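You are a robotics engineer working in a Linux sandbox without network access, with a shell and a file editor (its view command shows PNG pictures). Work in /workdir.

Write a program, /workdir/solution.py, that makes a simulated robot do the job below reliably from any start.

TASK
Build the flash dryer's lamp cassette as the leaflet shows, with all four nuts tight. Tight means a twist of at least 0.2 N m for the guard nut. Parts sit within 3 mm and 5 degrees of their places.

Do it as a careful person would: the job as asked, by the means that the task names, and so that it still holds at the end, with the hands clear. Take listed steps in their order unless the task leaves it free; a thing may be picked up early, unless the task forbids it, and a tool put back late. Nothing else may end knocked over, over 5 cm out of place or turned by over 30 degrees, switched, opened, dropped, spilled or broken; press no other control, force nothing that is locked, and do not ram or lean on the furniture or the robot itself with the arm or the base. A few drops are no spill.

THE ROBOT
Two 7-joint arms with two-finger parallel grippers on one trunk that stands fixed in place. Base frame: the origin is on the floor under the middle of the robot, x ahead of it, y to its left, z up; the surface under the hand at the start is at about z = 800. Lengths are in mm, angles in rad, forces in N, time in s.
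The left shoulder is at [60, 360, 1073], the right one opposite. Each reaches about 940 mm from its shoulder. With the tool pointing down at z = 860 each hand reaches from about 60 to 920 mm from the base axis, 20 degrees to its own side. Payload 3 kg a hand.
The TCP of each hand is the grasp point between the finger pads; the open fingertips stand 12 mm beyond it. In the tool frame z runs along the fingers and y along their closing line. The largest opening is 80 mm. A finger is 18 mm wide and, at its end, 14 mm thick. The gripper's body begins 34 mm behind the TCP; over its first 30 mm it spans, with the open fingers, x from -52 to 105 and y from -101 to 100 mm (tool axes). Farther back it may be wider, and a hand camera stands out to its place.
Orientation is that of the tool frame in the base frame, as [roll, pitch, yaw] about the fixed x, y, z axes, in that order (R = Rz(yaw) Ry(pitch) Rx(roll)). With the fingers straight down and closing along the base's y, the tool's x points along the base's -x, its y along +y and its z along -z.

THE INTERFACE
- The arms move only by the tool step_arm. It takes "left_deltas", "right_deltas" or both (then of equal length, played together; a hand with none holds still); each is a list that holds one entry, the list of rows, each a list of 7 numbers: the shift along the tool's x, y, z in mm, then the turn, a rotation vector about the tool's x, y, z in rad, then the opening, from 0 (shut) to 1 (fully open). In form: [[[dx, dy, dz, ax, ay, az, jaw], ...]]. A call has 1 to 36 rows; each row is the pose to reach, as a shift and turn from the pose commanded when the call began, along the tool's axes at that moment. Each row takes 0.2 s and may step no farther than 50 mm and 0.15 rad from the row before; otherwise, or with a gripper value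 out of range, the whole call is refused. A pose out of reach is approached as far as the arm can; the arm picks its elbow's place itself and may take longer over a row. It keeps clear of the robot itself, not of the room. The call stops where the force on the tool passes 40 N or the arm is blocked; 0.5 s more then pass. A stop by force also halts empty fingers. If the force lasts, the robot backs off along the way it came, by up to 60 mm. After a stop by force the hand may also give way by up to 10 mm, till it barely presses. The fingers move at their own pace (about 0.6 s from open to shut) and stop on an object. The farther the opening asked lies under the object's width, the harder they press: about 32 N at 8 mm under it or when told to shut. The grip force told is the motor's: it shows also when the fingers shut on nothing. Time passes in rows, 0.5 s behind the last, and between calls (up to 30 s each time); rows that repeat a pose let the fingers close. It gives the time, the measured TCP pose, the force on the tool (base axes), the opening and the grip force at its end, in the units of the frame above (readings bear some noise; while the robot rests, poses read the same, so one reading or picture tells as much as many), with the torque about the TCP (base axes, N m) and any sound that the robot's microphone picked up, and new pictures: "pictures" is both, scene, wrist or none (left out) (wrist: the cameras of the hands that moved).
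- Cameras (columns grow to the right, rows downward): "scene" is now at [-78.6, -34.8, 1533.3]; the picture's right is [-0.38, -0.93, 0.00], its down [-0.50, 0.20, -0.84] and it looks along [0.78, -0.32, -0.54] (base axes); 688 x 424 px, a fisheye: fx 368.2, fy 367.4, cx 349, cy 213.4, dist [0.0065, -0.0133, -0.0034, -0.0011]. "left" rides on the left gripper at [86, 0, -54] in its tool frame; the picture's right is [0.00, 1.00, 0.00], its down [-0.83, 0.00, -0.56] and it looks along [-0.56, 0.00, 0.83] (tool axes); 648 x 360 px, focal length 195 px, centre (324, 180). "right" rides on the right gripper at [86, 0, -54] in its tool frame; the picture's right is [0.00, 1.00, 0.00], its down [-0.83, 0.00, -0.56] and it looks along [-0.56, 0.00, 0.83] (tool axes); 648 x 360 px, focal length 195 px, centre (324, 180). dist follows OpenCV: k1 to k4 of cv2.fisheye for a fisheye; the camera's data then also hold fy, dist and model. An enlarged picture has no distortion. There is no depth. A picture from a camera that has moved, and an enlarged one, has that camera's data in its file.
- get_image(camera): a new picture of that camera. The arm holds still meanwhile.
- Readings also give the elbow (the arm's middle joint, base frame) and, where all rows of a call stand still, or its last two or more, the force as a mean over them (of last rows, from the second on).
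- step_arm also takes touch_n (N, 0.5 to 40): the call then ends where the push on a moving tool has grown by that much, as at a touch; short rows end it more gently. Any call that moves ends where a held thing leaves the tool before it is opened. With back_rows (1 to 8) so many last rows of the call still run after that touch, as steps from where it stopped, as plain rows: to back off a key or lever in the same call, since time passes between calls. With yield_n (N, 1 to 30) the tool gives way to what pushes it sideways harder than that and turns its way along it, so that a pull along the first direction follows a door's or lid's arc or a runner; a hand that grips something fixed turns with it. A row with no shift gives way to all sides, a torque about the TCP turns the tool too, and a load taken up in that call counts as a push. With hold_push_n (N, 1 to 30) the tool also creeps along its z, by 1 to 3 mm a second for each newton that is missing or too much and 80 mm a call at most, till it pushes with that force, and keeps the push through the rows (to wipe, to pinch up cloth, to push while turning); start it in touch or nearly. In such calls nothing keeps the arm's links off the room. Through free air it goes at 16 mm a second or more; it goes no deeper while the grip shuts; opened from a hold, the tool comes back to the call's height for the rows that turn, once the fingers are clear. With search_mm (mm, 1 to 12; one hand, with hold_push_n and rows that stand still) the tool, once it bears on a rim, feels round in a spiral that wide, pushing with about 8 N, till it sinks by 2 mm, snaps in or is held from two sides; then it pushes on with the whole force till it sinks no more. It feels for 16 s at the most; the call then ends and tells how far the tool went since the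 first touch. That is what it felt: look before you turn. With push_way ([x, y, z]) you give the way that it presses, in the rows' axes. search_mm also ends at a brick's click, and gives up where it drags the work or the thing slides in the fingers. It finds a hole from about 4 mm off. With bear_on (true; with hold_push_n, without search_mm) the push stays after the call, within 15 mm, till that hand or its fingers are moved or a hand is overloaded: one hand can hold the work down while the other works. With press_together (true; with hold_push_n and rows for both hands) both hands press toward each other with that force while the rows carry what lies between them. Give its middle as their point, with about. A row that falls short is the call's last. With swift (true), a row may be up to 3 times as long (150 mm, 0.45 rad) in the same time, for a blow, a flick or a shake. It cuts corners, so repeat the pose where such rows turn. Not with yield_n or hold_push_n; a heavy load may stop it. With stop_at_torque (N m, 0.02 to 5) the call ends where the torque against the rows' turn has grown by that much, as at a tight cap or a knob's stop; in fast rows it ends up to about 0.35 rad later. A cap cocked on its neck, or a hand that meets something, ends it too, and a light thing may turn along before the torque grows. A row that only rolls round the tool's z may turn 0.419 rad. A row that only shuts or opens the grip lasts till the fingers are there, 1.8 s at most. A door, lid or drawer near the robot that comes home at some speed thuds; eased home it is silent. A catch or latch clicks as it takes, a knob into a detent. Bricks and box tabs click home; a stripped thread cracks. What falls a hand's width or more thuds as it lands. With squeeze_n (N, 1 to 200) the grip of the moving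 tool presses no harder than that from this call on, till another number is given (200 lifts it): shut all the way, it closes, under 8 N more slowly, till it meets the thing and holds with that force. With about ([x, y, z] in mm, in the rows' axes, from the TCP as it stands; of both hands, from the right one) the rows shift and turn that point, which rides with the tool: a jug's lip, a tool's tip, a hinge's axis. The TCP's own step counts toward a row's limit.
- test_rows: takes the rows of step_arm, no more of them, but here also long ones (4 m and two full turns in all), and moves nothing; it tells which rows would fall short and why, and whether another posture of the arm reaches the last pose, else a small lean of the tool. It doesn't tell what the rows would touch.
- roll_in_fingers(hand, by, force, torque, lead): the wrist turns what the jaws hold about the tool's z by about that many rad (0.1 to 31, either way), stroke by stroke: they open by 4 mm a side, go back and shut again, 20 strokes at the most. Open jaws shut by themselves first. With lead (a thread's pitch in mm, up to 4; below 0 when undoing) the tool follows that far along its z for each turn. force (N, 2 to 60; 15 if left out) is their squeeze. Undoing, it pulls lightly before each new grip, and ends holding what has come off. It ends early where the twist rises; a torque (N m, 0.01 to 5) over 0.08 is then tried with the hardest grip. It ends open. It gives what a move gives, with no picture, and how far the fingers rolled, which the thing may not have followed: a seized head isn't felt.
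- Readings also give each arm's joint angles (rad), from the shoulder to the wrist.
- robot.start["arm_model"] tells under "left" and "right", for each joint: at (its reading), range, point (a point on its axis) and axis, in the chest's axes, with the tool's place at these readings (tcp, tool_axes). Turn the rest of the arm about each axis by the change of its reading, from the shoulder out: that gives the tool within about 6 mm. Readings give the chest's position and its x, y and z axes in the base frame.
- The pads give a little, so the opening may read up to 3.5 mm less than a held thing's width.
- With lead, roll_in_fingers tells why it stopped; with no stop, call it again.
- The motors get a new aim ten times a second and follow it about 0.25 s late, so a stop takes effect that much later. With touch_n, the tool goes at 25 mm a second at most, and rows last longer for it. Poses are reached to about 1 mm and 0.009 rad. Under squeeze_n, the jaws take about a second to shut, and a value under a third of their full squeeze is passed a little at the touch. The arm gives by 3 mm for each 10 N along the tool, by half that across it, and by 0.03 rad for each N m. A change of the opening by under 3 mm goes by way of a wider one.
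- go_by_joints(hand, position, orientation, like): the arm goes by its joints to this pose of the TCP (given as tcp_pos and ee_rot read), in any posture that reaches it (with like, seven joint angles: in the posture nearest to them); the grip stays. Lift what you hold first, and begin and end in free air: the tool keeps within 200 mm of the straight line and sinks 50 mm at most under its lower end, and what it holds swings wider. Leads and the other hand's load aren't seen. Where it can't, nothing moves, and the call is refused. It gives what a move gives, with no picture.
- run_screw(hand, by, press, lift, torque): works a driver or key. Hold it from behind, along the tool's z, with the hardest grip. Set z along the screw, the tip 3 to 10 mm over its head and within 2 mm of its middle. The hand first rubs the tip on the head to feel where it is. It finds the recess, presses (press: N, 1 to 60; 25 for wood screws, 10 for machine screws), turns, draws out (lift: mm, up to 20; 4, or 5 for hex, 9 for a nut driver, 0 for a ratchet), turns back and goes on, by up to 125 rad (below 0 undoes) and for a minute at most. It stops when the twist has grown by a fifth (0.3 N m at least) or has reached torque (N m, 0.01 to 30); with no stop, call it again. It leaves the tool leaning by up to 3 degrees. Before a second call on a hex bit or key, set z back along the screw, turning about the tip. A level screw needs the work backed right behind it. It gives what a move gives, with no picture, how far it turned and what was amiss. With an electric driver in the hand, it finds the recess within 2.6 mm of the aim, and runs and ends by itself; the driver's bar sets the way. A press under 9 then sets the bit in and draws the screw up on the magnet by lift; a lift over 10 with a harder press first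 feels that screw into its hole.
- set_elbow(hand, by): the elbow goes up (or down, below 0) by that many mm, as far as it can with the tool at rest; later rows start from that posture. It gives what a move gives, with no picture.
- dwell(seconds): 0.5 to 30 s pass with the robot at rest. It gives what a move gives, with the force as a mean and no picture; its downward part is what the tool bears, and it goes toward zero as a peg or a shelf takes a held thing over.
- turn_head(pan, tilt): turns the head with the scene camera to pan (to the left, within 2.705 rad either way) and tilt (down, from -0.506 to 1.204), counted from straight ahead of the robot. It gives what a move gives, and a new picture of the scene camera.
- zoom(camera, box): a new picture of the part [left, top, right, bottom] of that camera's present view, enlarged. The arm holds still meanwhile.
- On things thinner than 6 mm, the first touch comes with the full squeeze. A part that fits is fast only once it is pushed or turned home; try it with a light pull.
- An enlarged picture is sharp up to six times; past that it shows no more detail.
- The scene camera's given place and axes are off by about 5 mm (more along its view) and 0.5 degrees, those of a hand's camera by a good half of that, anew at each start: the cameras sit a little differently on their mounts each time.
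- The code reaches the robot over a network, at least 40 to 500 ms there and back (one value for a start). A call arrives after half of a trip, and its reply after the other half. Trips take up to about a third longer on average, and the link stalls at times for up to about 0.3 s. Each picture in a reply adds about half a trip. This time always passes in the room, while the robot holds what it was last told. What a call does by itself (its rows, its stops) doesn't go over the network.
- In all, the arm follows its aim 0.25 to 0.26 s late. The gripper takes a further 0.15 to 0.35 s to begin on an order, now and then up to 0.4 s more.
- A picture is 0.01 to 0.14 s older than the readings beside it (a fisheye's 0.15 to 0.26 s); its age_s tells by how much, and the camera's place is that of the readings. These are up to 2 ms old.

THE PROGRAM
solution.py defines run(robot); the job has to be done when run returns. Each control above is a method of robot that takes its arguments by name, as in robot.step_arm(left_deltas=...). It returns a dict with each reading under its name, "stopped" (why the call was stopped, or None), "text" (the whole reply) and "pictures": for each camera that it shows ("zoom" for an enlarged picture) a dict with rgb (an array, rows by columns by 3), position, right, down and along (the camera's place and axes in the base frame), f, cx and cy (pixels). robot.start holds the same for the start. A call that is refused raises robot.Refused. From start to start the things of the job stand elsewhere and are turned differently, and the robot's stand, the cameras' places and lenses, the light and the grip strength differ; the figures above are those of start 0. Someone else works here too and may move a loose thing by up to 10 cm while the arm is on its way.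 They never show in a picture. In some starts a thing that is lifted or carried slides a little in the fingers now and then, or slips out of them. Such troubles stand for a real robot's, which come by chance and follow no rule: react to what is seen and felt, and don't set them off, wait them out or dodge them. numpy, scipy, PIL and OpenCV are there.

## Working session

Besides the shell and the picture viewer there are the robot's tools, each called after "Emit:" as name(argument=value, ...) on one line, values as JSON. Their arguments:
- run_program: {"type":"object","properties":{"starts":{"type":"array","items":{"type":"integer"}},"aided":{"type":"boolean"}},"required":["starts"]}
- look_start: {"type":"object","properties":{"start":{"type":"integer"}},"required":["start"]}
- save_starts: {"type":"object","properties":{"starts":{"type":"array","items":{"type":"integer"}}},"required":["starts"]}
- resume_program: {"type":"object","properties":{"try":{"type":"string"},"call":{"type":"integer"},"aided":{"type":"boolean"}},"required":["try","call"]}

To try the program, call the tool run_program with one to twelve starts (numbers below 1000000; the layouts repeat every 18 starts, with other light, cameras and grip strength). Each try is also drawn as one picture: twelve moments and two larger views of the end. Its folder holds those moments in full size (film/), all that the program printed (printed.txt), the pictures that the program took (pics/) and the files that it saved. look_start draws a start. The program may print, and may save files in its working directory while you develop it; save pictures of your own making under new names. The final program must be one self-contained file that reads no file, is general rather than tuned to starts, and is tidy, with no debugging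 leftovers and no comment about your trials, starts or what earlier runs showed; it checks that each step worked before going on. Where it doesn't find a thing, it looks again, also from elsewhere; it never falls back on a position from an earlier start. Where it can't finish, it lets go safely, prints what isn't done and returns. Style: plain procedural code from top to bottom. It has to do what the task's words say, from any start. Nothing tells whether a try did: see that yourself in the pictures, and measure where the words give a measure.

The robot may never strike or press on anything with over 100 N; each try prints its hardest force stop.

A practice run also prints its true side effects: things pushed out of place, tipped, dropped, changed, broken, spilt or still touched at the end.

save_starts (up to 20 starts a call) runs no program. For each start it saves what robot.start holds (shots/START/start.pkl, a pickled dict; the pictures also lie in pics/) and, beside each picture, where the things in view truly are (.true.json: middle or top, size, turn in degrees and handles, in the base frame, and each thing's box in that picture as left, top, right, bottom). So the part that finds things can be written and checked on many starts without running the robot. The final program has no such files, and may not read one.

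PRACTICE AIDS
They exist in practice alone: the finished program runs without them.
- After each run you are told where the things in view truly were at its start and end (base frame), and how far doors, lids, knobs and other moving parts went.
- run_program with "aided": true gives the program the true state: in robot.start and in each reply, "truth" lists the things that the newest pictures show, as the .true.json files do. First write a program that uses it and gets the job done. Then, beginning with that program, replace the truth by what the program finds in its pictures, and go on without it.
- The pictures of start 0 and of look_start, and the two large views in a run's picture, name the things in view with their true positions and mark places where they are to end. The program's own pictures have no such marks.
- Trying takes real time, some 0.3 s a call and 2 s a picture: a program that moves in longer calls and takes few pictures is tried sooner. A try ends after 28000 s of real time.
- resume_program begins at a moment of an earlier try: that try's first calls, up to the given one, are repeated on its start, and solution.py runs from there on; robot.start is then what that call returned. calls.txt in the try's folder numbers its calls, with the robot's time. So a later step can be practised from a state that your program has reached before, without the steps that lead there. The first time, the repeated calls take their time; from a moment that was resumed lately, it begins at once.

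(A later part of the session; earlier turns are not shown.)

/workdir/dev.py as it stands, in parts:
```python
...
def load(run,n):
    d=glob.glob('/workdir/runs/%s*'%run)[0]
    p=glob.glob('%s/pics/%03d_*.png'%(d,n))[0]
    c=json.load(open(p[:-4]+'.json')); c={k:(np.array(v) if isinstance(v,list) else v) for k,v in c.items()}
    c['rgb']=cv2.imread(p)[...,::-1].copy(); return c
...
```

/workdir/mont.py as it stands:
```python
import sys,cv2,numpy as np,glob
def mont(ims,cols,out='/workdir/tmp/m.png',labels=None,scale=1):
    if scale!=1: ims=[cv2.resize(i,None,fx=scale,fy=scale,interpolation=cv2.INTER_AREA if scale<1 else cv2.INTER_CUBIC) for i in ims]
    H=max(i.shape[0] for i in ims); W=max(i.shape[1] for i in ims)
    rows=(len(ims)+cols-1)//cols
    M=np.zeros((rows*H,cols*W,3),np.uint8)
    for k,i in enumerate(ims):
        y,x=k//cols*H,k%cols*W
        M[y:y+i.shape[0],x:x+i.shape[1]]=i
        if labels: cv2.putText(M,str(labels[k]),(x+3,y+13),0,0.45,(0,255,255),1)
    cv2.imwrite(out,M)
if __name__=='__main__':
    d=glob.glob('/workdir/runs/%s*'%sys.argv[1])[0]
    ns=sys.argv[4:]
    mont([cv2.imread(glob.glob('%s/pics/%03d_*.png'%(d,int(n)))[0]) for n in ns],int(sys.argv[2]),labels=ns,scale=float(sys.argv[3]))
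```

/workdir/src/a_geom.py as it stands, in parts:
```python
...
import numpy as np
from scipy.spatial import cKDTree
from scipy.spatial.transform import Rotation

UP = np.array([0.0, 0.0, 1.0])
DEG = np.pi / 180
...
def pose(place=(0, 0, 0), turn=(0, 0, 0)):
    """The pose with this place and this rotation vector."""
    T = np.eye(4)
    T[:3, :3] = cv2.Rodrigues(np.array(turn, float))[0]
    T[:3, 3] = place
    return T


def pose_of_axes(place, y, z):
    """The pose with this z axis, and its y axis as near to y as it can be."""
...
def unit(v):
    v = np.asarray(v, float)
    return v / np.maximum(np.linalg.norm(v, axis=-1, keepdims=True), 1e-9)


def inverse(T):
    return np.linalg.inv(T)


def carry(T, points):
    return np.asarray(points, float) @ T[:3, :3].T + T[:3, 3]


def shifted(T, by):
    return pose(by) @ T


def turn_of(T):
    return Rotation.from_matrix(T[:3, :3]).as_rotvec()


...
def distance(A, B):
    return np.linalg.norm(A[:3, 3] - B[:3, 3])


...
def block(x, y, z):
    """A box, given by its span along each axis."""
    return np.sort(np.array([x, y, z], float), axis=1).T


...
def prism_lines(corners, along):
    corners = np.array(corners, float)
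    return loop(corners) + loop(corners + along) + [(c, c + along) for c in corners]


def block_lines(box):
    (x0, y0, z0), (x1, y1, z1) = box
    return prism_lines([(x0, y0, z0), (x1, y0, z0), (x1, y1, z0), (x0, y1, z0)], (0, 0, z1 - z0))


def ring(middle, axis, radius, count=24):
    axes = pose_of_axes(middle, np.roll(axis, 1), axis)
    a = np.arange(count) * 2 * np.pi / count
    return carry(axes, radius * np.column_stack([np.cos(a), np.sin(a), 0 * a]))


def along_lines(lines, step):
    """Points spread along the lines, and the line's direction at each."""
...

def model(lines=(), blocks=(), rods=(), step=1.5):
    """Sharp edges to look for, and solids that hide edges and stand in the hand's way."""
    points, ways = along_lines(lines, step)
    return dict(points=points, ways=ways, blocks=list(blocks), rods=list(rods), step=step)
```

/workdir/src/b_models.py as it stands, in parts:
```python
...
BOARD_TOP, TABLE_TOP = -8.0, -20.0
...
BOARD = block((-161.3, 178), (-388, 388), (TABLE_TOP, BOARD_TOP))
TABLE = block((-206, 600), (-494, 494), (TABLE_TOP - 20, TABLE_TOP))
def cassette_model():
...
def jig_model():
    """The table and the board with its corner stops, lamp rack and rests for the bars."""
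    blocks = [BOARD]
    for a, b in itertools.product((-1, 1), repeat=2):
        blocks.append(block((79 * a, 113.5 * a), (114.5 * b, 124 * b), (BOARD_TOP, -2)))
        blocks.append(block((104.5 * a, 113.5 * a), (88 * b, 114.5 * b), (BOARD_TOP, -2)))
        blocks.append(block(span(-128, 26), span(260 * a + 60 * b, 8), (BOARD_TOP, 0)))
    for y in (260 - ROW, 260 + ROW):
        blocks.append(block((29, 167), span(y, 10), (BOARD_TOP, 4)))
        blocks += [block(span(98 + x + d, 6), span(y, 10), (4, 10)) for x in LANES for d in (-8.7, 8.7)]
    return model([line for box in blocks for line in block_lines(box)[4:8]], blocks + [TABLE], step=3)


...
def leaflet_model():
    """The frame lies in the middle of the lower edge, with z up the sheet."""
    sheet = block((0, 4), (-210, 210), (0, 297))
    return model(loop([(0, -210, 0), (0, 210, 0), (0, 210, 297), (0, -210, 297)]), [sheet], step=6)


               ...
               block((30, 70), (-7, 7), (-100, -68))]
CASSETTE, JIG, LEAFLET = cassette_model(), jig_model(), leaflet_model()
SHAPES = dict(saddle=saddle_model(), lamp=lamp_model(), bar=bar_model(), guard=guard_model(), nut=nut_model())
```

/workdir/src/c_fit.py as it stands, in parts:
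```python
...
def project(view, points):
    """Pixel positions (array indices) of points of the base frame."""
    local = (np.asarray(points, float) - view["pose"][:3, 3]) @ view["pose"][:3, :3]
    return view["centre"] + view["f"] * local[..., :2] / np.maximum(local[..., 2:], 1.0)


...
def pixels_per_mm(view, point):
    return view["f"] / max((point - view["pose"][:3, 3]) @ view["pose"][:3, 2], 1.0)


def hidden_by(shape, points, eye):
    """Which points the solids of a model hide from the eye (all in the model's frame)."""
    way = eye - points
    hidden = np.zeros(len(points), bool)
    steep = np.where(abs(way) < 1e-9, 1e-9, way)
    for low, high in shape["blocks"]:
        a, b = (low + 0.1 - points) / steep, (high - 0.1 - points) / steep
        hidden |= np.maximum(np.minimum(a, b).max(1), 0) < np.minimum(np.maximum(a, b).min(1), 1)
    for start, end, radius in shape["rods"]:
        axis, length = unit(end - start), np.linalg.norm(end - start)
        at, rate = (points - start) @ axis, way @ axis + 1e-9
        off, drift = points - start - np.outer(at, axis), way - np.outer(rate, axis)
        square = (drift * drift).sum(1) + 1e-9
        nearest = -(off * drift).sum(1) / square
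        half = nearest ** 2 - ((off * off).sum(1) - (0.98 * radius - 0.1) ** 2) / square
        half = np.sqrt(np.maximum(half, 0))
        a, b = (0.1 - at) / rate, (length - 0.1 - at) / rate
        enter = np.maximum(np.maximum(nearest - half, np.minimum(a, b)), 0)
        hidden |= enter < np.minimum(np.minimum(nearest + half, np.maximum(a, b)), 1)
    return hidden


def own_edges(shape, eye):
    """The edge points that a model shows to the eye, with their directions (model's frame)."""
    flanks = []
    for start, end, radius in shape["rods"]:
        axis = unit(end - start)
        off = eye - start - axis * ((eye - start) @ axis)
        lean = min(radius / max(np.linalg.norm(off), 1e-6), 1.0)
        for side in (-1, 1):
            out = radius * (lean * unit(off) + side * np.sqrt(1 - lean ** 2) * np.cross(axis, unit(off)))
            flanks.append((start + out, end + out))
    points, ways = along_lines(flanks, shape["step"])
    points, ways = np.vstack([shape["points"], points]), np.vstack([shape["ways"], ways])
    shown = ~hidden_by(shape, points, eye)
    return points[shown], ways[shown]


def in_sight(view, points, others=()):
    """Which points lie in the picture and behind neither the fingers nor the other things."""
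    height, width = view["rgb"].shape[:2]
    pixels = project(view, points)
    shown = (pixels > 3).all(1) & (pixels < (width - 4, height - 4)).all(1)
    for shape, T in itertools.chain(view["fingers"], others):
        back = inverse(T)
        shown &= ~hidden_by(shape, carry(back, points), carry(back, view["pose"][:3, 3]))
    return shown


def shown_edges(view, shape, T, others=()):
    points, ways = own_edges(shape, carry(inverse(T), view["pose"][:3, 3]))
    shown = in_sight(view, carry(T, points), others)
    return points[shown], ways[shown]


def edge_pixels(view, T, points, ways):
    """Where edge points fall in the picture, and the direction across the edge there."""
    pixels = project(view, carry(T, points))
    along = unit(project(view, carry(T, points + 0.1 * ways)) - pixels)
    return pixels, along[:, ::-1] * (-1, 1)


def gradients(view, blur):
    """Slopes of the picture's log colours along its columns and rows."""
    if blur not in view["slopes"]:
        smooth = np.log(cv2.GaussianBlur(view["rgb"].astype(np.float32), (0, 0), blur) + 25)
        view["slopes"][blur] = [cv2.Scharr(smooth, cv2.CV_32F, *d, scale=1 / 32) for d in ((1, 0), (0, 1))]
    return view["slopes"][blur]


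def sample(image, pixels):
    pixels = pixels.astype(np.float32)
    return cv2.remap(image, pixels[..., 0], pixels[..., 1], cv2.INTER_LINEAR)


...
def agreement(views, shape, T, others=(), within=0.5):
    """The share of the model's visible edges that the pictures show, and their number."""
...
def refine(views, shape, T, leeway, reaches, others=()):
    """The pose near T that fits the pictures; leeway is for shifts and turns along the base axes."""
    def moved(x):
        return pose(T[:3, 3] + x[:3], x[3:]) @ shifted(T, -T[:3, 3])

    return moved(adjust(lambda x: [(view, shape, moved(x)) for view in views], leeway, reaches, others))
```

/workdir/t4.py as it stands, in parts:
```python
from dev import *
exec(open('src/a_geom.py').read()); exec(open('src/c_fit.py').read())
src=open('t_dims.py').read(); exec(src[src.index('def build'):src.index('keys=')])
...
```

View /workdir/tmp/m.png

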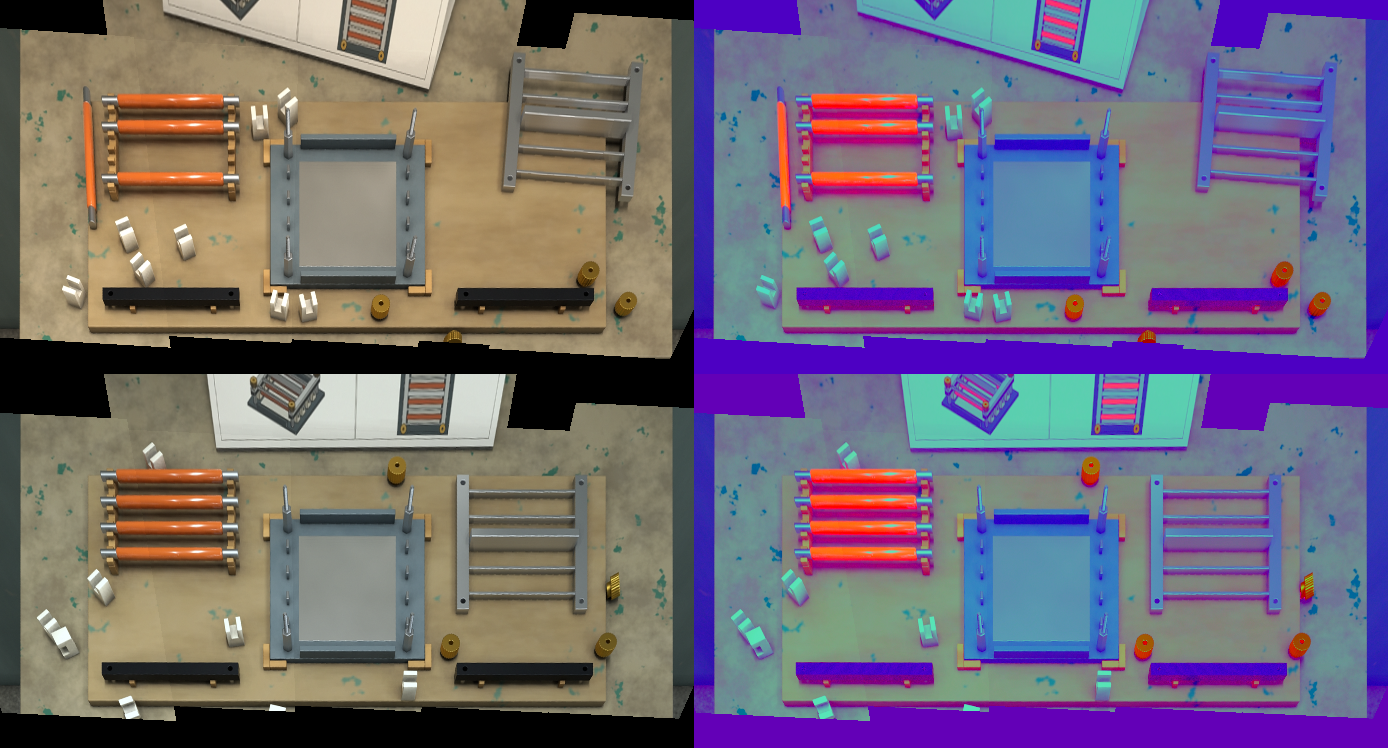

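```bash
cd /workdir; python3 - <<'EOF'
import re
s=open('src/c_fit.py').read()
a=s.index('def hidden_by'); b=s.index('def own_edges')
s=s[:a]+s[b:]
s=s.replace('~hidden_by(shape, points, eye)','np.isinf(first_hit(shape, points, eye - points))')
a=s.index('def in_sight'); b=s.index('def shown_edges')
s=s[:a]+'''def hidden(points, eye, things):
    """Which points lie behind one of the things (pairs of model and pose)."""
    behind = np.zeros(len(points), bool)
    for shape, T in things:
        local = carry(inverse(T), points)
        way = carry(inverse(T), eye) - local
        near = np.linalg.norm(np.cross(local, unit(way)), axis=1) < shape["radius"]
        if near.any():
            behind[near] |= np.isfinite(first_hit(shape, local[near], way[near]))
    return behind


def in_picture(view, pixels):
    height, width = view["rgb"].shape[:2]
    return (pixels > 3).all(-1) & (pixels < (width - 4, height - 4)).all(-1)


'''+s[b:]
s=s.replace('''    points, ways = own_edges(shape, carry(inverse(T), view["pose"][:3, 3]))
    shown = in_sight(view, carry(T, points), others)
''','''    """The model's edge points that lie in the picture, behind neither the hand nor other things."""
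    eye = view["pose"][:3, 3]
    points, ways = own_edges(shape, carry(inverse(T), eye))
    placed = carry(T, points)
    shown = in_picture(view, project(view, placed))
    shown[shown] = ~hidden(placed[shown], eye, [*view["fingers"], *others])
''')
s+='''

def edge_maps(view, spread):
    """For each of 12 directions, how clear an edge lies within spread pixels."""
    if ("maps", spread) not in view["slopes"]:
        gx, gy = gradients(view, 1.0 if spread < 4 else 2.0)
        xx, xy, yy = (gx * gx).sum(2), (gx * gy).sum(2), (gy * gy).sum(2)
        turns = [(float(np.cos(a)), float(np.sin(a))) for a in np.arange(12) * np.pi / 12]
        sizes = [np.sqrt(abs(c * c * xx + 2 * c * s * xy + s * s * yy)) for c, s in turns]
        maps = [np.maximum(sizes[k] - 1.5 * sizes[k - 6], 0) for k in range(12)]
        maps = [cv2.dilate(m / (m + 0.02), disc(spread // 2)) for m in maps]
        view["slopes"]["maps", spread] = np.array([cv2.GaussianBlur(m, (0, 0), 0.3 + spread / 4) for m in maps])
    return view["slopes"]["maps", spread]


def search(views, shape, poses, shifts, slack, others=()):
    """Each pose at its best shift, the best fit first. Edges may lie about slack mm off."""
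    results = []
    maps = [edge_maps(view, int(slack * pixels_per_mm(view, poses[0][:3, 3]))) for view in views]
    for T in poses:
        score = np.zeros(len(shifts))
        for view, clear in zip(views, maps):
            points, ways = shown_edges(view, shape, T, others)
            across = edge_pixels(view, T, points[::2], ways[::2])[1]
            direction = np.round(np.arctan2(across[:, 1], across[:, 0]) * 12 / np.pi).astype(int) % 12
            pixels = project(view, carry(T, points[::2]) + shifts[:, None]) + 0.5
            pixels = np.clip(pixels, 0, (clear.shape[2] - 1, clear.shape[1] - 1)).astype(int)
            score += (clear[direction, pixels[..., 1], pixels[..., 0]] - 0.3).sum(1)
        results.append((score.max(), shifted(T, shifts[score.argmax()])))
    return [T for _, T in sorted(results, key=lambda result: -result[0])]


def lattice(*axes):
    """All sums of whole multiples of steps; each axis is a step and the largest multiple."""
    counts = itertools.product(*[range(-count, count + 1) for _, count in axes])
    return np.array(list(counts)) @ np.array([step for step, _ in axes], float)
'''
open('src/c_fit.py','w').write(s)
s=open('src/a_geom.py').read()
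a=s.index('def model(')
s=s[:a]+'''def model(lines=(), blocks=(), rods=(), step=1.5):
    """Sharp edges to look for, and solids that hide edges and stand in the hand's way."""
    points, ways = along_lines(lines, step)
    outline = [line for box in blocks for line in block_lines(box)]
    for start, end, radius in rods:
        outline += prism_lines(ring(start, unit(end - start), radius, 12), end - start)
    skin = np.vstack([along_lines(outline, 4)[0], [start for start, _ in outline]])
    return dict(points=points, ways=ways, blocks=list(blocks), rods=list(rods), step=step,
                skin=skin, radius=np.linalg.norm(skin, axis=1).max())


def first_hit(shape, points, way):
    """At which share of its way from each point a ray meets the model's solids (inf: never)."""
    hit = np.full(len(points), np.inf)
    steep = np.where(abs(way) < 1e-9, 1e-9, way).T
    spans = []
    for low, high in shape["blocks"]:
        a, b = (low + 0.1 - points).T / steep, (high - 0.1 - points).T / steep
        spans.append((np.minimum(a, b, order="C").max(0), np.maximum(a, b, order="C").min(0)))
    for start, end, radius in shape["rods"]:
        axis, length = unit(end - start), np.linalg.norm(end - start)
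        at, rate = (points - start) @ axis, way @ axis + 1e-9
        off, drift = points - start - np.outer(at, axis), way - np.outer(rate, axis)
        square = (drift * drift).sum(1) + 1e-9
        nearest = -(off * drift).sum(1) / square
        half = nearest ** 2 - ((off * off).sum(1) - (0.98 * radius - 0.1) ** 2) / square
        half = np.sqrt(np.maximum(half, 0))
        a, b = (0.1 - at) / rate, (length - 0.1 - at) / rate
        spans.append((np.maximum(nearest - half, np.minimum(a, b)), np.minimum(nearest + half, np.maximum(a, b))))
    for enter, leave in spans:
        enter = np.maximum(enter, 0)
        hit = np.where(enter < np.minimum(leave, 1), np.minimum(hit, enter), hit)
    return hit


def disc(radius):
    return cv2.getStructuringElement(cv2.MORPH_ELLIPSE, (2 * radius + 1, 2 * radius + 1))
'''
s=s.replace('from scipy.spatial import cKDTree\n','')
open('src/a_geom.py','w').write(s)
s=open('src/b_models.py').read()
s=s.replace('block((79 * a, 113.5 * a), (114.5 * b, 124 * b), (BOARD_TOP, -2))','block((79 * a, 114.5 * a), (114.5 * b, 124.5 * b), (BOARD_TOP, -1))').replace('block((104.5 * a, 113.5 * a), (88 * b, 114.5 * b), (BOARD_TOP, -2))','block((104.5 * a, 114.5 * a), (89 * b, 114.5 * b), (BOARD_TOP, -1))').replace('297','300')
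open('src/b_models.py','w').write(s)
EOF
cat > src/d_world.py <<'EOF'


# ---------------------------------------------------------------- the height map

MAP_CORNER, MAP_SIZE = np.array([-330.0, -620.0]), (850, 1240)


def cells_of(job, points):
    """The cells of the height map (1 mm each) under the points."""
    cells = np.round(points[..., :2] - job["bench"][:2, 3] - MAP_CORNER).astype(int)
    return np.clip(cells[..., 0], 0, MAP_SIZE[0] - 1), np.clip(cells[..., 1], 0, MAP_SIZE[1] - 1)


def level(job, above_plate):
    return job["bench"][2, 3] + above_plate


def stamp(job, heights, shape, T):
    """Raise the height map to the top of a thing."""
    rows, columns = cells_of(job, carry(T, shape["skin"]))
    window = np.s_[rows.min():rows.max() + 1, columns.min():columns.max() + 1]
    flat = np.mgrid[window].reshape(2, -1).T + job["bench"][:2, 3] + MAP_CORNER
    sky = carry(inverse(T), np.column_stack([flat, np.full(len(flat), level(job, 400))]))
    top = level(job, 400) - 500 * first_hit(shape, sky, np.tile(-500 * T[2, :3], (len(sky), 1)))
    heights[window] = np.maximum(heights[window], top.reshape(heights[window].shape))


def fixed_heights(job):
    """The height map of the bench without any parts."""
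    heights = np.full(MAP_SIZE, level(job, -100), np.float32)
    for box in JIG["blocks"]:
        stamp(job, heights, model(blocks=[box]), job["bench"])
    stamp(job, heights, CASSETTE, job["bench"])
    stamp(job, heights, LEAFLET, job["leaflet"])
    return heights


def terrain(job, without=None):
    """The height map with all known parts but one. Its widened copies are kept with it."""
    heights = job["fixed"].copy()
    for part in job["parts"]:
        if part is not without:
            stamp(job, heights, SHAPES[part["kind"]], part["pose"])
    return {0: heights}


def headroom(job, ground, points, margin):
    """How far each point lies over the ground, once that is widened (or narrowed) by margin."""
    if margin not in ground:
        ground[margin] = (cv2.dilate if margin > 0 else cv2.erode)(ground[0], disc(abs(margin)))
    return points[..., 2] - ground[margin][cells_of(job, points)]


def obstacles(job, near, without=None):
    """The known things that could hide something at this pose."""
    things = [(SHAPES[part["kind"]], part["pose"]) for part in job["parts"] if part is not without]
    things += [(CASSETTE, job["bench"]), (BOARD_ALONE, job["bench"])]
    return [(shape, T) for shape, T in things if distance(T, near) < shape["radius"] + 130]


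def lower_along(job, ground, shape, T, eye):
    """Slide a model along the line of sight until it rests on the ground."""
    way = (T[:3, 3] - eye) / (T[2, 3] - eye[2])
    skin = carry(T, shape["skin"])
    rises = np.arange(level(job, 60), level(job, TABLE_TOP - 0.1), -0.5) - skin[:, 2].min()
    sunk = (headroom(job, ground, skin + rises[:, None, None] * way, -4) < -0.1).sum(1) > 1
    return shifted(T, rises[max(sunk.argmax() - 1, 0) if sunk.any() else -1] * way)


# ---------------------------------------------------------------- finding the parts

COUNTS = dict(guard=1, bar=2, lamp=4, nut=4, saddle=8)
SMALL = ("saddle", "nut")
GRID = 2.0
FLAT, FREE = (3, 3, 0.3, 0.003, 0.003, 0.15), (3, 3, 3, 0.2, 0.2, 0.2)


def tints(rgb):
    """Log brightness, redness and blueness."""
    red, green, blue = np.moveaxis(np.log(rgb.astype(np.float32) + 6), -1, 0)
    return np.stack([green, red - green, blue - green], -1)


def likeness(kind, tint):
    """From 0 to 1, how much a tint, taken against the board's, is that of a kind of thing."""
    light, red, blue = np.moveaxis(tint, -1, 0)
    if kind == "plate":
        tests = [(-0.17 - red) / 0.05, (blue - 0.24) / 0.05, (light + 0.5) / 0.15]
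    elif kind == "guard":
        tests = [(blue - 0.13) / 0.07, (0.1 - abs(red + 0.14)) / 0.04, (light + 0.8) / 0.2]
    elif kind == "bar":
        tests = [(-0.7 - light) / 0.3, blue / 0.15]
    elif kind == "lamp":
        tests = [(red - 0.25) / 0.15, (blue + 2.2 * red) / 0.2]
    elif kind == "nut":
        tests = [(-blue - 1.6 * red - 0.12) / 0.15, (red + 0.15) / 0.05]
    else:
        tests = [(light - 0.18) / 0.25, (blue - 0.1) / 0.07]
    return np.clip(np.min(tests, axis=0), 0, 1)


def top_view(views, corner, size, z):
    """The level plane at z as the views show it: its points, their tints, and which are seen."""
    flat = np.moveaxis(np.mgrid[0:size[0]:GRID, 0:size[1]:GRID], 0, -1) + corner
    points = np.dstack([flat, np.full(flat.shape[:2], z)])
    rgb, seen = np.zeros(points.shape, np.uint8), np.zeros(flat.shape[:2], bool)
    for view in views:
        pixels = project(view, points)
        inside = in_picture(view, pixels)
        rgb[inside] = sample(cv2.GaussianBlur(view["rgb"], (0, 0), 1), pixels)[inside]
        seen |= inside
    return points, tints(rgb), seen


def stencil(boxes, yaw, rim):
    """A filter that answers 1 to filled rectangles (x and y spans) with an empty rim around them."""
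    half = int((max(np.linalg.norm(np.abs(box).max(1)) for box in boxes) + rim) / GRID) + 1
    cells = np.moveaxis(np.mgrid[-half:half + 1, -half:half + 1], 0, -1) * GRID @ pose(turn=yaw * UP)[:2, :2]
    inside = np.zeros(cells.shape[:2], np.float32)
    for box in boxes:
        low, high = np.transpose(box)
        inside[((cells >= low) & (cells <= high)).all(-1)] = 1
    around = cv2.dilate(inside, disc(int(rim / GRID))) - cv2.dilate(inside, disc(int(rim / GRID / 2)))
    return inside / inside.sum() - 0.7 * around / around.sum()


def best_fits(like, boxes, yaws, rim):
    """For each cell, the best answer of the stencil and the yaw that gives it."""
    answers = np.array([cv2.filter2D(like, -1, stencil(boxes, yaw, rim), borderType=cv2.BORDER_CONSTANT)
                        for yaw in yaws])
    return answers.max(0), np.asarray(yaws)[answers.argmax(0)]


def peak(values):
    return np.unravel_index(values.argmax(), values.shape)


def footprint(kind):
    """The rectangles that a part fills from above, the yaws to try, and the least answer worth a look."""
    if kind in SMALL:
        return [((-10, 10), (-10, 10))], [0.0], 0.1
    if kind == "lamp":
        return [((-76, 76), (-6, 6))], np.arange(0, 180, 3) * DEG, 0.3
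    return [box.T[:2] for box in SHAPES[kind]["blocks"]], np.arange(0, 180, 3) * DEG, 0.3


def resting_turns(kind):
    """The ways in which a small part can lie on a flat surface, at all yaws."""
    if kind == "nut":
        lies = [((0, 0, 0), 15), ((180, 0, 0), 15)] + [((tilt, 0, 0), 360) for tilt in (20, 40, 65, 90, 120, 150)]
    else:
        lies = [((0, 0, 0), 180), ((180, 0, 0), 180), ((90, 0, 0), 360), ((0, 90, 0), 360)]
    return [pose(turn=yaw * DEG * UP) @ pose(turn=np.array(tip) * DEG)
            for tip, whole in lies for yaw in range(0, whole, 15 if kind == "nut" else 10)]


def leaning_turns():
    """The ways in which a saddle can lean on an edge."""
    leans = [pose(turn=28 * DEG * axis) for axis in ring((0, 0, 0), UP, 1, 8)]
    return [lean @ T for lean in leans for T in resting_turns("saddle")[::2]]


def merit(views, shape, T, others):
    share, count = agreement(views, shape, T, others, 0.6)
    return (share - 0.5) * count


def best_refined(views, shape, poses, leeway, others):
    fits = [refine(views, shape, T, leeway, (2.5, 1.8, 1.2, 0.8), others) for T in poses]
    return max(fits, key=lambda T: merit(views, shape, T, others))


def showing(views, shape, T):
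    return [view for view in views if in_picture(view, project(view, carry(T, shape["skin"]))).mean() > 0.15]


def fit_small(job, ground, views, kind, place):
    """The pose of a saddle or nut that is seen from one side near this place."""
    shape, eye = SHAPES[kind], views[0]["pose"][:3, 3]
    T = lower_along(job, ground, shape, pose(place), eye)
    views = [min(views, key=lambda view: abs(project(view, place) - np.divide(view["rgb"].shape[1::-1], 2)).max())]
    others = obstacles(job, T)
    sight = pose_of_axes(place, (0, 1, 0), place - eye)
    shifts = lattice((1.5 * sight[:3, 0], 9), (1.5 * sight[:3, 1], 7))
    found = search(views, shape, [T @ turn for turn in resting_turns(kind)], shifts, 1.2, others)
    T = best_refined(views, shape, found[:5], (3, 3, 1, 0.1, 0.1, 0.15), others)
    if kind == "saddle" and agreement(views, shape, T, others, 0.6)[0] < 0.88:
        shifts = lattice((1.5 * sight[:3, 0], 4), (1.5 * sight[:3, 1], 4))
        found = search(views, shape, [pose(T[:3, 3]) @ turn for turn in leaning_turns()], shifts, 1.6, others)
        T = best_refined(views, shape, found[:6] + [T], (3, 3, 1, 0.2, 0.2, 0.2), others)
    return lower_along(job, ground, shape, T, eye)


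def fit_long(job, ground, views, kind, place, yaw):
    """The pose of a lamp, a bar or the guard that is seen from one side near this place and yaw."""
    shape, eye = SHAPES[kind], views[0]["pose"][:3, 3]
    T = lower_along(job, ground, shape, pose(place, yaw * UP), eye)
    views, others = showing(views, shape, T), obstacles(job, T)
    if not views:
        return T
    poses = [T @ pose(turn=(roll * DEG, 0, 0)) for roll in ((0, 90) if kind == "bar" else (0,))]
    poses = [turned(P, k * DEG * UP) for P in poses for k in range(-3, 4)]
    found = search(views, shape, poses, lattice((1.5 * T[:3, 0], 9), (1.5 * T[:3, 1], 7)), 1.2, others)
    T = best_refined(views, shape, found[:3], FLAT, others)
    return refine(views, shape, lower_along(job, ground, shape, T, eye), FLAT, (2, 1), others)


def find_parts(job, views):
    """Add the parts that these views, all from one place, show and that are not known yet."""
    points, tint, seen = top_view(views, job["bench"][:2, 3] + (-230, -520), (620, 1040), level(job, 4))
    eye, local = views[0]["pose"][:3, 3], carry(inverse(job["bench"]), points)
    on_board = seen & (abs(local[..., 0]) < 160) & (abs(abs(local[..., 1]) - 255) < 130)
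    tint = tint - np.median(tint[on_board if on_board.any() else seen], axis=0)
    on_table = eye + (points - eye) * (level(job, TABLE_TOP) - eye[2]) / (level(job, 4) - eye[2])
    seen &= (abs(local[..., 1]) < TABLE[1, 1] + 5) & (local[..., 0] > TABLE[0, 0] - 20)

    def covered(shape, T):
        mask = hidden(on_table.reshape(-1, 3), eye, [(shape, T)]).reshape(seen.shape)
        return cv2.dilate(mask.astype(np.uint8), disc(1)) > 0

    for shape, T in [(LEAFLET, job["leaflet"])] + [(SHAPES[part["kind"]], part["pose"]) for part in job["parts"]]:
        seen &= ~covered(shape, T)
    for kind, count in COUNTS.items():
        boxes, yaws, least = footprint(kind)
        untried, answer = np.ones(seen.shape, bool), None
        for _ in range(count + 6):
            if len(parts_of(job, kind)) >= count:
                break
            if answer is None:
                answer, yaw = best_fits(likeness(kind, tint) * seen, boxes, yaws, 30 if kind in SMALL else 12)
            cell = peak(answer * untried)
            if answer[cell] < least:
                break
            untried &= np.linalg.norm(points - points[cell], axis=2) > 12
            if kind in SMALL:
                T = fit_small(job, terrain(job), views, kind, points[cell])
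            else:
                T = fit_long(job, terrain(job), views, kind, points[cell], yaw[cell])
            share, edges = agreement(views, SHAPES[kind], T, obstacles(job, T), 0.8)
            mask = covered(SHAPES[kind], T)
            coloured = (likeness(kind, tint) * seen)[mask].sum() / max(mask.sum(), 1)
            trace('seed', kind, answer[cell], share, edges, coloured, T)
            if edges > 25 and coloured > 0.08 and share > (0.65 if kind == "saddle" else 0.35):
                job["parts"].append(dict(kind=kind, pose=T, seat=None, views=showing(views, SHAPES[kind], T)))
                seen, answer = seen & ~mask, None


def parts_of(job, kind):
    return [part for part in job["parts"] if part["kind"] == kind]


def find_bench(view, table_z):
    """The rough pose of the cassette in a wide view, or None."""
    points, tint, seen = top_view([view], (350, -700), (750, 1400), table_z - TABLE_TOP)
    middle = seen & (abs(points[..., 0] - 700) < 180) & (abs(points[..., 1]) < 420)
    warm = middle & (tint[..., 2] < np.median(tint[middle][:, 2]))
    frame = [((-104, 104), (74, 114)), ((-104, 104), (-114, -74)), ((80, 104), (-74, 74)), ((-104, -80), (-74, 74))]
    like = likeness("plate", tint - np.median(tint[warm], axis=0)) * seen
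    answer, yaw = best_fits(like, frame, np.arange(-40, 41, 4) * DEG, 24)
    cell = peak(answer)
    trace('bench', answer[cell])
    if answer[cell] < 0.25:
        return None
    return refine([view], CASSETTE, pose(points[cell], yaw[cell] * UP), FLAT, (8, 6, 4, 3))


def find_leaflet(job, view):
    """The pose of the leaflet, which leans back behind the board, or None."""
    behind = [job["bench"] @ pose((270, 0, TABLE_TOP + 3), yaw * DEG * UP) @ pose(turn=(0, 29.4 * DEG, 0))
              for yaw in range(-30, 31, 2)]
    found = search([view], LEAFLET, behind, lattice(((6, 0, 0), 16), ((0, 6, 0), 30)), 7)
    fits = [refine([view], LEAFLET, T, (9, 9, 0.3, 0.003, 0.02, 0.05), (10, 6, 4, 2)) for T in found[:3]]
    T = max(fits, key=lambda T: agreement([view], LEAFLET, T, within=1.5)[0])
    trace('leaflet', agreement([view], LEAFLET, T, within=1.5), inverse(job['bench']) @ T)
    return T if agreement([view], LEAFLET, T, within=1.5)[0] > 0.5 else None
EOF
python3 - <<'EOF'
s=open('/workdir/src/a_geom.py').read()
s=s.replace('''def turn_of(T):''','''def turned(T, turn, about=None):
    """T turned by a rotation vector of the base frame, about a point or its own place."""
    about = T[:3, 3] if about is None else about
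    return pose(about, turn) @ shifted(T, -about)


def turn_of(T):''')
open('/workdir/src/a_geom.py','w').write(s)
s=open('/workdir/src/c_fit.py').read()
s=s.replace('return pose(T[:3, 3] + x[:3], x[3:]) @ shifted(T, -T[:3, 3])','return shifted(turned(T, x[3:]), x[:3])')
open('/workdir/src/c_fit.py','w').write(s)
s=open('/workdir/src/b_models.py').read()
s=s.replace('CASSETTE, JIG, LEAFLET = cassette_model(), jig_model(), leaflet_model()','CASSETTE, JIG, BOARD_ALONE, LEAFLET = cassette_model(), jig_model(), model(blocks=[BOARD]), leaflet_model()')
open('/workdir/src/b_models.py','w').write(s)
EOF
cat >> dev.py <<'EOF'
def fmt(a):
    if isinstance(a,np.ndarray) and a.shape==(4,4):
        return '<%.1f %.1f %.1f y%.1f t%.1f>'%(*a[:3,3],np.degrees(np.arctan2(a[1,0],a[0,0])),np.degrees(np.arccos(np.clip(a[2,2],-1,1))))
    if isinstance(a,(float,np.floating)): return '%.2f'%a
    if isinstance(a,(tuple,list,np.ndarray)): return '('+' '.join(fmt(x) for x in a)+')'
    return str(a)
def trace(*a): print(*[fmt(x) for x in a])
EOF
cat > t7.py <<'EOF'
from dev import *
import time,sys
for f in 'a_geom b_models c_fit d_world'.split(): exec(open(f'src/{f}.py').read())
O=pickle.load(open('tmp/sc.pkl','rb'))
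for s in map(int,sys.argv[1:]):
    V,C=O[s];t=time.time()
    job=dict(bench=pose(C),parts=[]);job['leaflet']=find_leaflet(job,V[5]);print(time.time()-t);job['fixed']=fixed_heights(job);print(time.time()-t)
    find_parts(job,V[:5]);print(time.time()-t)
    L=pickle.load(open(f'runs/006_start{s}/log.pkl','rb'))
    for t in L['truth']:
        k=t['name'].split()[-1];p=min(parts_of(job,k),key=lambda p:np.linalg.norm(p['pose'][:3,3]-t['centre']))
        e=p['pose'][:3,3]-t['centre']
        if abs(e).max()>2 or (k!='lamp' and abs(np.degrees(np.arccos(p['pose'][2,2]))-t['tilt'])>6): trace('ERR',k,e,t['centre'],t['yaw'],t['tilt'],p['pose'])
EOF
python3 t7.py 13 2
```

```text
leaflet (1.00 240) <232.6 -11.8 -16.8 y0.4 t29.0>
0.5753095149993896
0.759796142578125
seed guard 0.68 0.89 1232 0.53 <744.2 -289.3 821.9 y0.1 t0.3>
seed bar 0.95 0.88 373 0.70 <553.7 -292.1 817.5 y89.6 t0.4>
seed bar 0.95 0.83 375 0.74 <554.6 231.3 817.0 y90.0 t0.1>
seed lamp 0.96 0.78 249 0.63 <835.1 231.4 825.0 y90.0 t0.1>
seed lamp 0.95 0.81 257 0.63 <759.0 231.5 825.0 y90.0 t0.0>
seed lamp 0.94 0.80 252 0.65 <797.0 231.4 825.0 y90.0 t0.0>
seed lamp 0.94 0.79 251 0.62 <724.8 230.8 821.5 y90.0 t0.0>
seed nut 0.99 0.97 89 0.81 <587.0 -181.6 820.3 y-0.1 t2.1>
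seed nut 0.99 0.94 94 0.83 <846.8 -102.7 820.1 y-0.0 t0.8>
seed nut 0.98 0.92 89 0.82 <588.7 -411.8 820.2 y-0.0 t1.8>
seed nut 0.86 0.65 108 0.72 <679.8 -427.4 813.0 y-1.9 t64.9>
seed saddle 0.85 0.88 185 0.42 <600.8 391.9 812.4 y-152.8 t88.8>
seed saddle 0.75 0.90 217 0.44 <605.9 136.6 824.5 y9.8 t2.1>
seed saddle 0.68 0.82 191 0.37 <671.1 332.5 824.2 y135.3 t0.7>
seed saddle 0.61 0.82 98 0.29 <485.0 287.0 816.9 y-67.5 t60.3>
seed saddle 0.52 0.87 374 0.28 <527.2 -120.8 824.2 y89.8 t0.8>
seed saddle 0.50 0.74 196 0.35 <606.8 402.3 834.1 y-54.1 t59.7>
seed saddle 0.43 0.57 171 0.18 <830.8 245.6 841.9 y131.4 t1.5>
seed saddle 0.40 0.81 155 0.18 <481.8 284.7 834.8 y113.5 t25.3>
seed saddle 0.33 0.57 171 0.18 <830.6 245.4 842.0 y131.3 t1.9>
seed saddle 0.27 0.93 29 0.12 <488.3 74.4 812.4 y-11.6 t91.8>
12.801732063293457
ERR saddle (-18.20 -11.67 22.10) (625.00 414.00 812.00) -49.00 0 <606.8 402.3 834.1 y-54.1 t59.7>
ERR saddle (-200.88 74.54 12.17) (872.00 258.00 812.00) 131.00 0 <671.1 332.5 824.2 y135.3 t0.7>
ERR saddle (-13.01 -5.99 -0.14) (498.00 293.00 817.00) -71.00 34 <485.0 287.0 816.9 y-67.5 t60.3>
ERR saddle (-0.66 -0.59 2.43) (489.00 75.00 810.00) -155.00 90 <488.3 74.4 812.4 y-11.6 t91.8>
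ERR lamp (8.81 0.77 -7.49) (716.00 230.00 829.00) -90.00 9 <724.8 230.8 821.5 y90.0 t0.0>
ERR lamp (4.97 1.50 -4.00) (754.00 230.00 829.00) -90.00 9 <759.0 231.5 825.0 y90.0 t0.0>
ERR lamp (5.04 1.42 -3.98) (792.00 230.00 829.00) -90.00 9 <797.0 231.4 825.0 y90.0 t0.0>
ERR lamp (5.06 1.42 -3.97) (830.00 230.00 829.00) -90.00 9 <835.1 231.4 825.0 y90.0 t0.1>
ERR bar (7.63 1.33 -7.98) (547.00 230.00 825.00) -90.00 0 <554.6 231.3 817.0 y90.0 t0.1>
ERR bar (6.70 -2.15 -7.54) (547.00 -290.00 825.00) -90.00 0 <553.7 -292.1 817.5 y89.6 t0.4>
ERR nut (-6.24 2.62 1.05) (686.00 -430.00 812.00) 131.00 57 <679.8 -427.4 813.0 y-1.9 t64.9>
leaflet (1.00 240) <268.0 76.3 -16.8 y-16.3 t29.3>
0.41703200340270996
0.6054117679595947
seed guard 0.70 0.78 1326 0.69 <857.9 -414.9 821.8 y175.5 t0.4>
seed bar 0.96 0.80 386 0.74 <604.1 -342.8 817.5 y89.6 t0.4>
seed bar 0.95 0.79 383 0.69 <605.2 180.9 817.0 y90.0 t0.1>
seed lamp 0.94 0.79 267 0.61 <772.2 181.8 824.0 y89.9 t0.0>
seed lamp 0.94 0.76 258 0.61 <888.8 182.1 822.5 y89.9 t0.0>
seed lamp 0.93 0.79 219 0.53 <809.8 303.6 818.5 y2.5 t0.1>
seed lamp 0.93 0.79 262 0.64 <849.3 181.7 823.6 y90.0 t0.1>
seed nut 1.00 0.98 132 0.81 <585.4 -127.9 820.3 y-0.1 t2.7>
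seed nut 0.98 0.94 89 0.83 <633.8 -435.0 820.2 y-0.0 t1.5>
seed nut 0.97 0.97 88 0.83 <600.8 -498.8 808.2 y-0.0 t1.7>
seed nut 0.70 0.89 38 0.40 <538.5 -238.0 813.1 y89.2 t87.4>
seed saddle 0.59 0.82 191 0.33 <583.3 -21.1 824.4 y13.4 t2.0>
seed saddle 0.63 0.82 382 0.34 <585.3 20.8 824.4 y165.6 t1.7>
seed saddle 0.55 0.82 174 0.30 <678.2 160.4 824.1 y115.6 t0.5>
seed saddle 0.55 0.87 354 0.32 <688.8 245.4 824.5 y110.7 t1.8>
seed saddle 0.52 0.84 436 0.28 <854.3 49.5 824.4 y4.4 t2.0>
seed saddle 0.52 0.86 364 0.29 <637.4 222.5 824.4 y135.6 t1.8>
seed saddle 0.50 0.87 188 0.28 <616.6 328.5 812.3 y68.3 t1.4>
seed saddle 0.42 0.83 280 0.22 <875.4 8.8 824.1 y128.9 t0.3>
12.29767894744873
ERR lamp (6.23 1.77 -4.99) (766.00 180.00 829.00) -90.00 9 <772.2 181.8 824.0 y89.9 t0.0>
ERR lamp (7.29 1.72 -5.45) (842.00 180.00 829.00) -90.00 9 <849.3 181.7 823.6 y90.0 t0.1>
ERR lamp (8.83 2.07 -6.47) (880.00 180.00 829.00) -90.00 9 <888.8 182.1 822.5 y89.9 t0.0>
ERR bar (8.18 0.87 -7.95) (597.00 180.00 825.00) -90.00 0 <605.2 180.9 817.0 y90.0 t0.1>
ERR bar (7.11 -2.83 -7.53) (597.00 -340.00 825.00) -90.00 0 <604.1 -342.8 817.5 y89.6 t0.4>
ERR guard (-2.08 1.14 -0.17) (860.00 -416.00 822.00) -95.00 0 <857.9 -414.9 821.8 y175.5 t0.4>
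ERR nut (-4.47 -0.04 1.12) (543.00 -238.00 812.00) 90.00 90 <538.5 -238.0 813.1 y89.2 t87.4>
```

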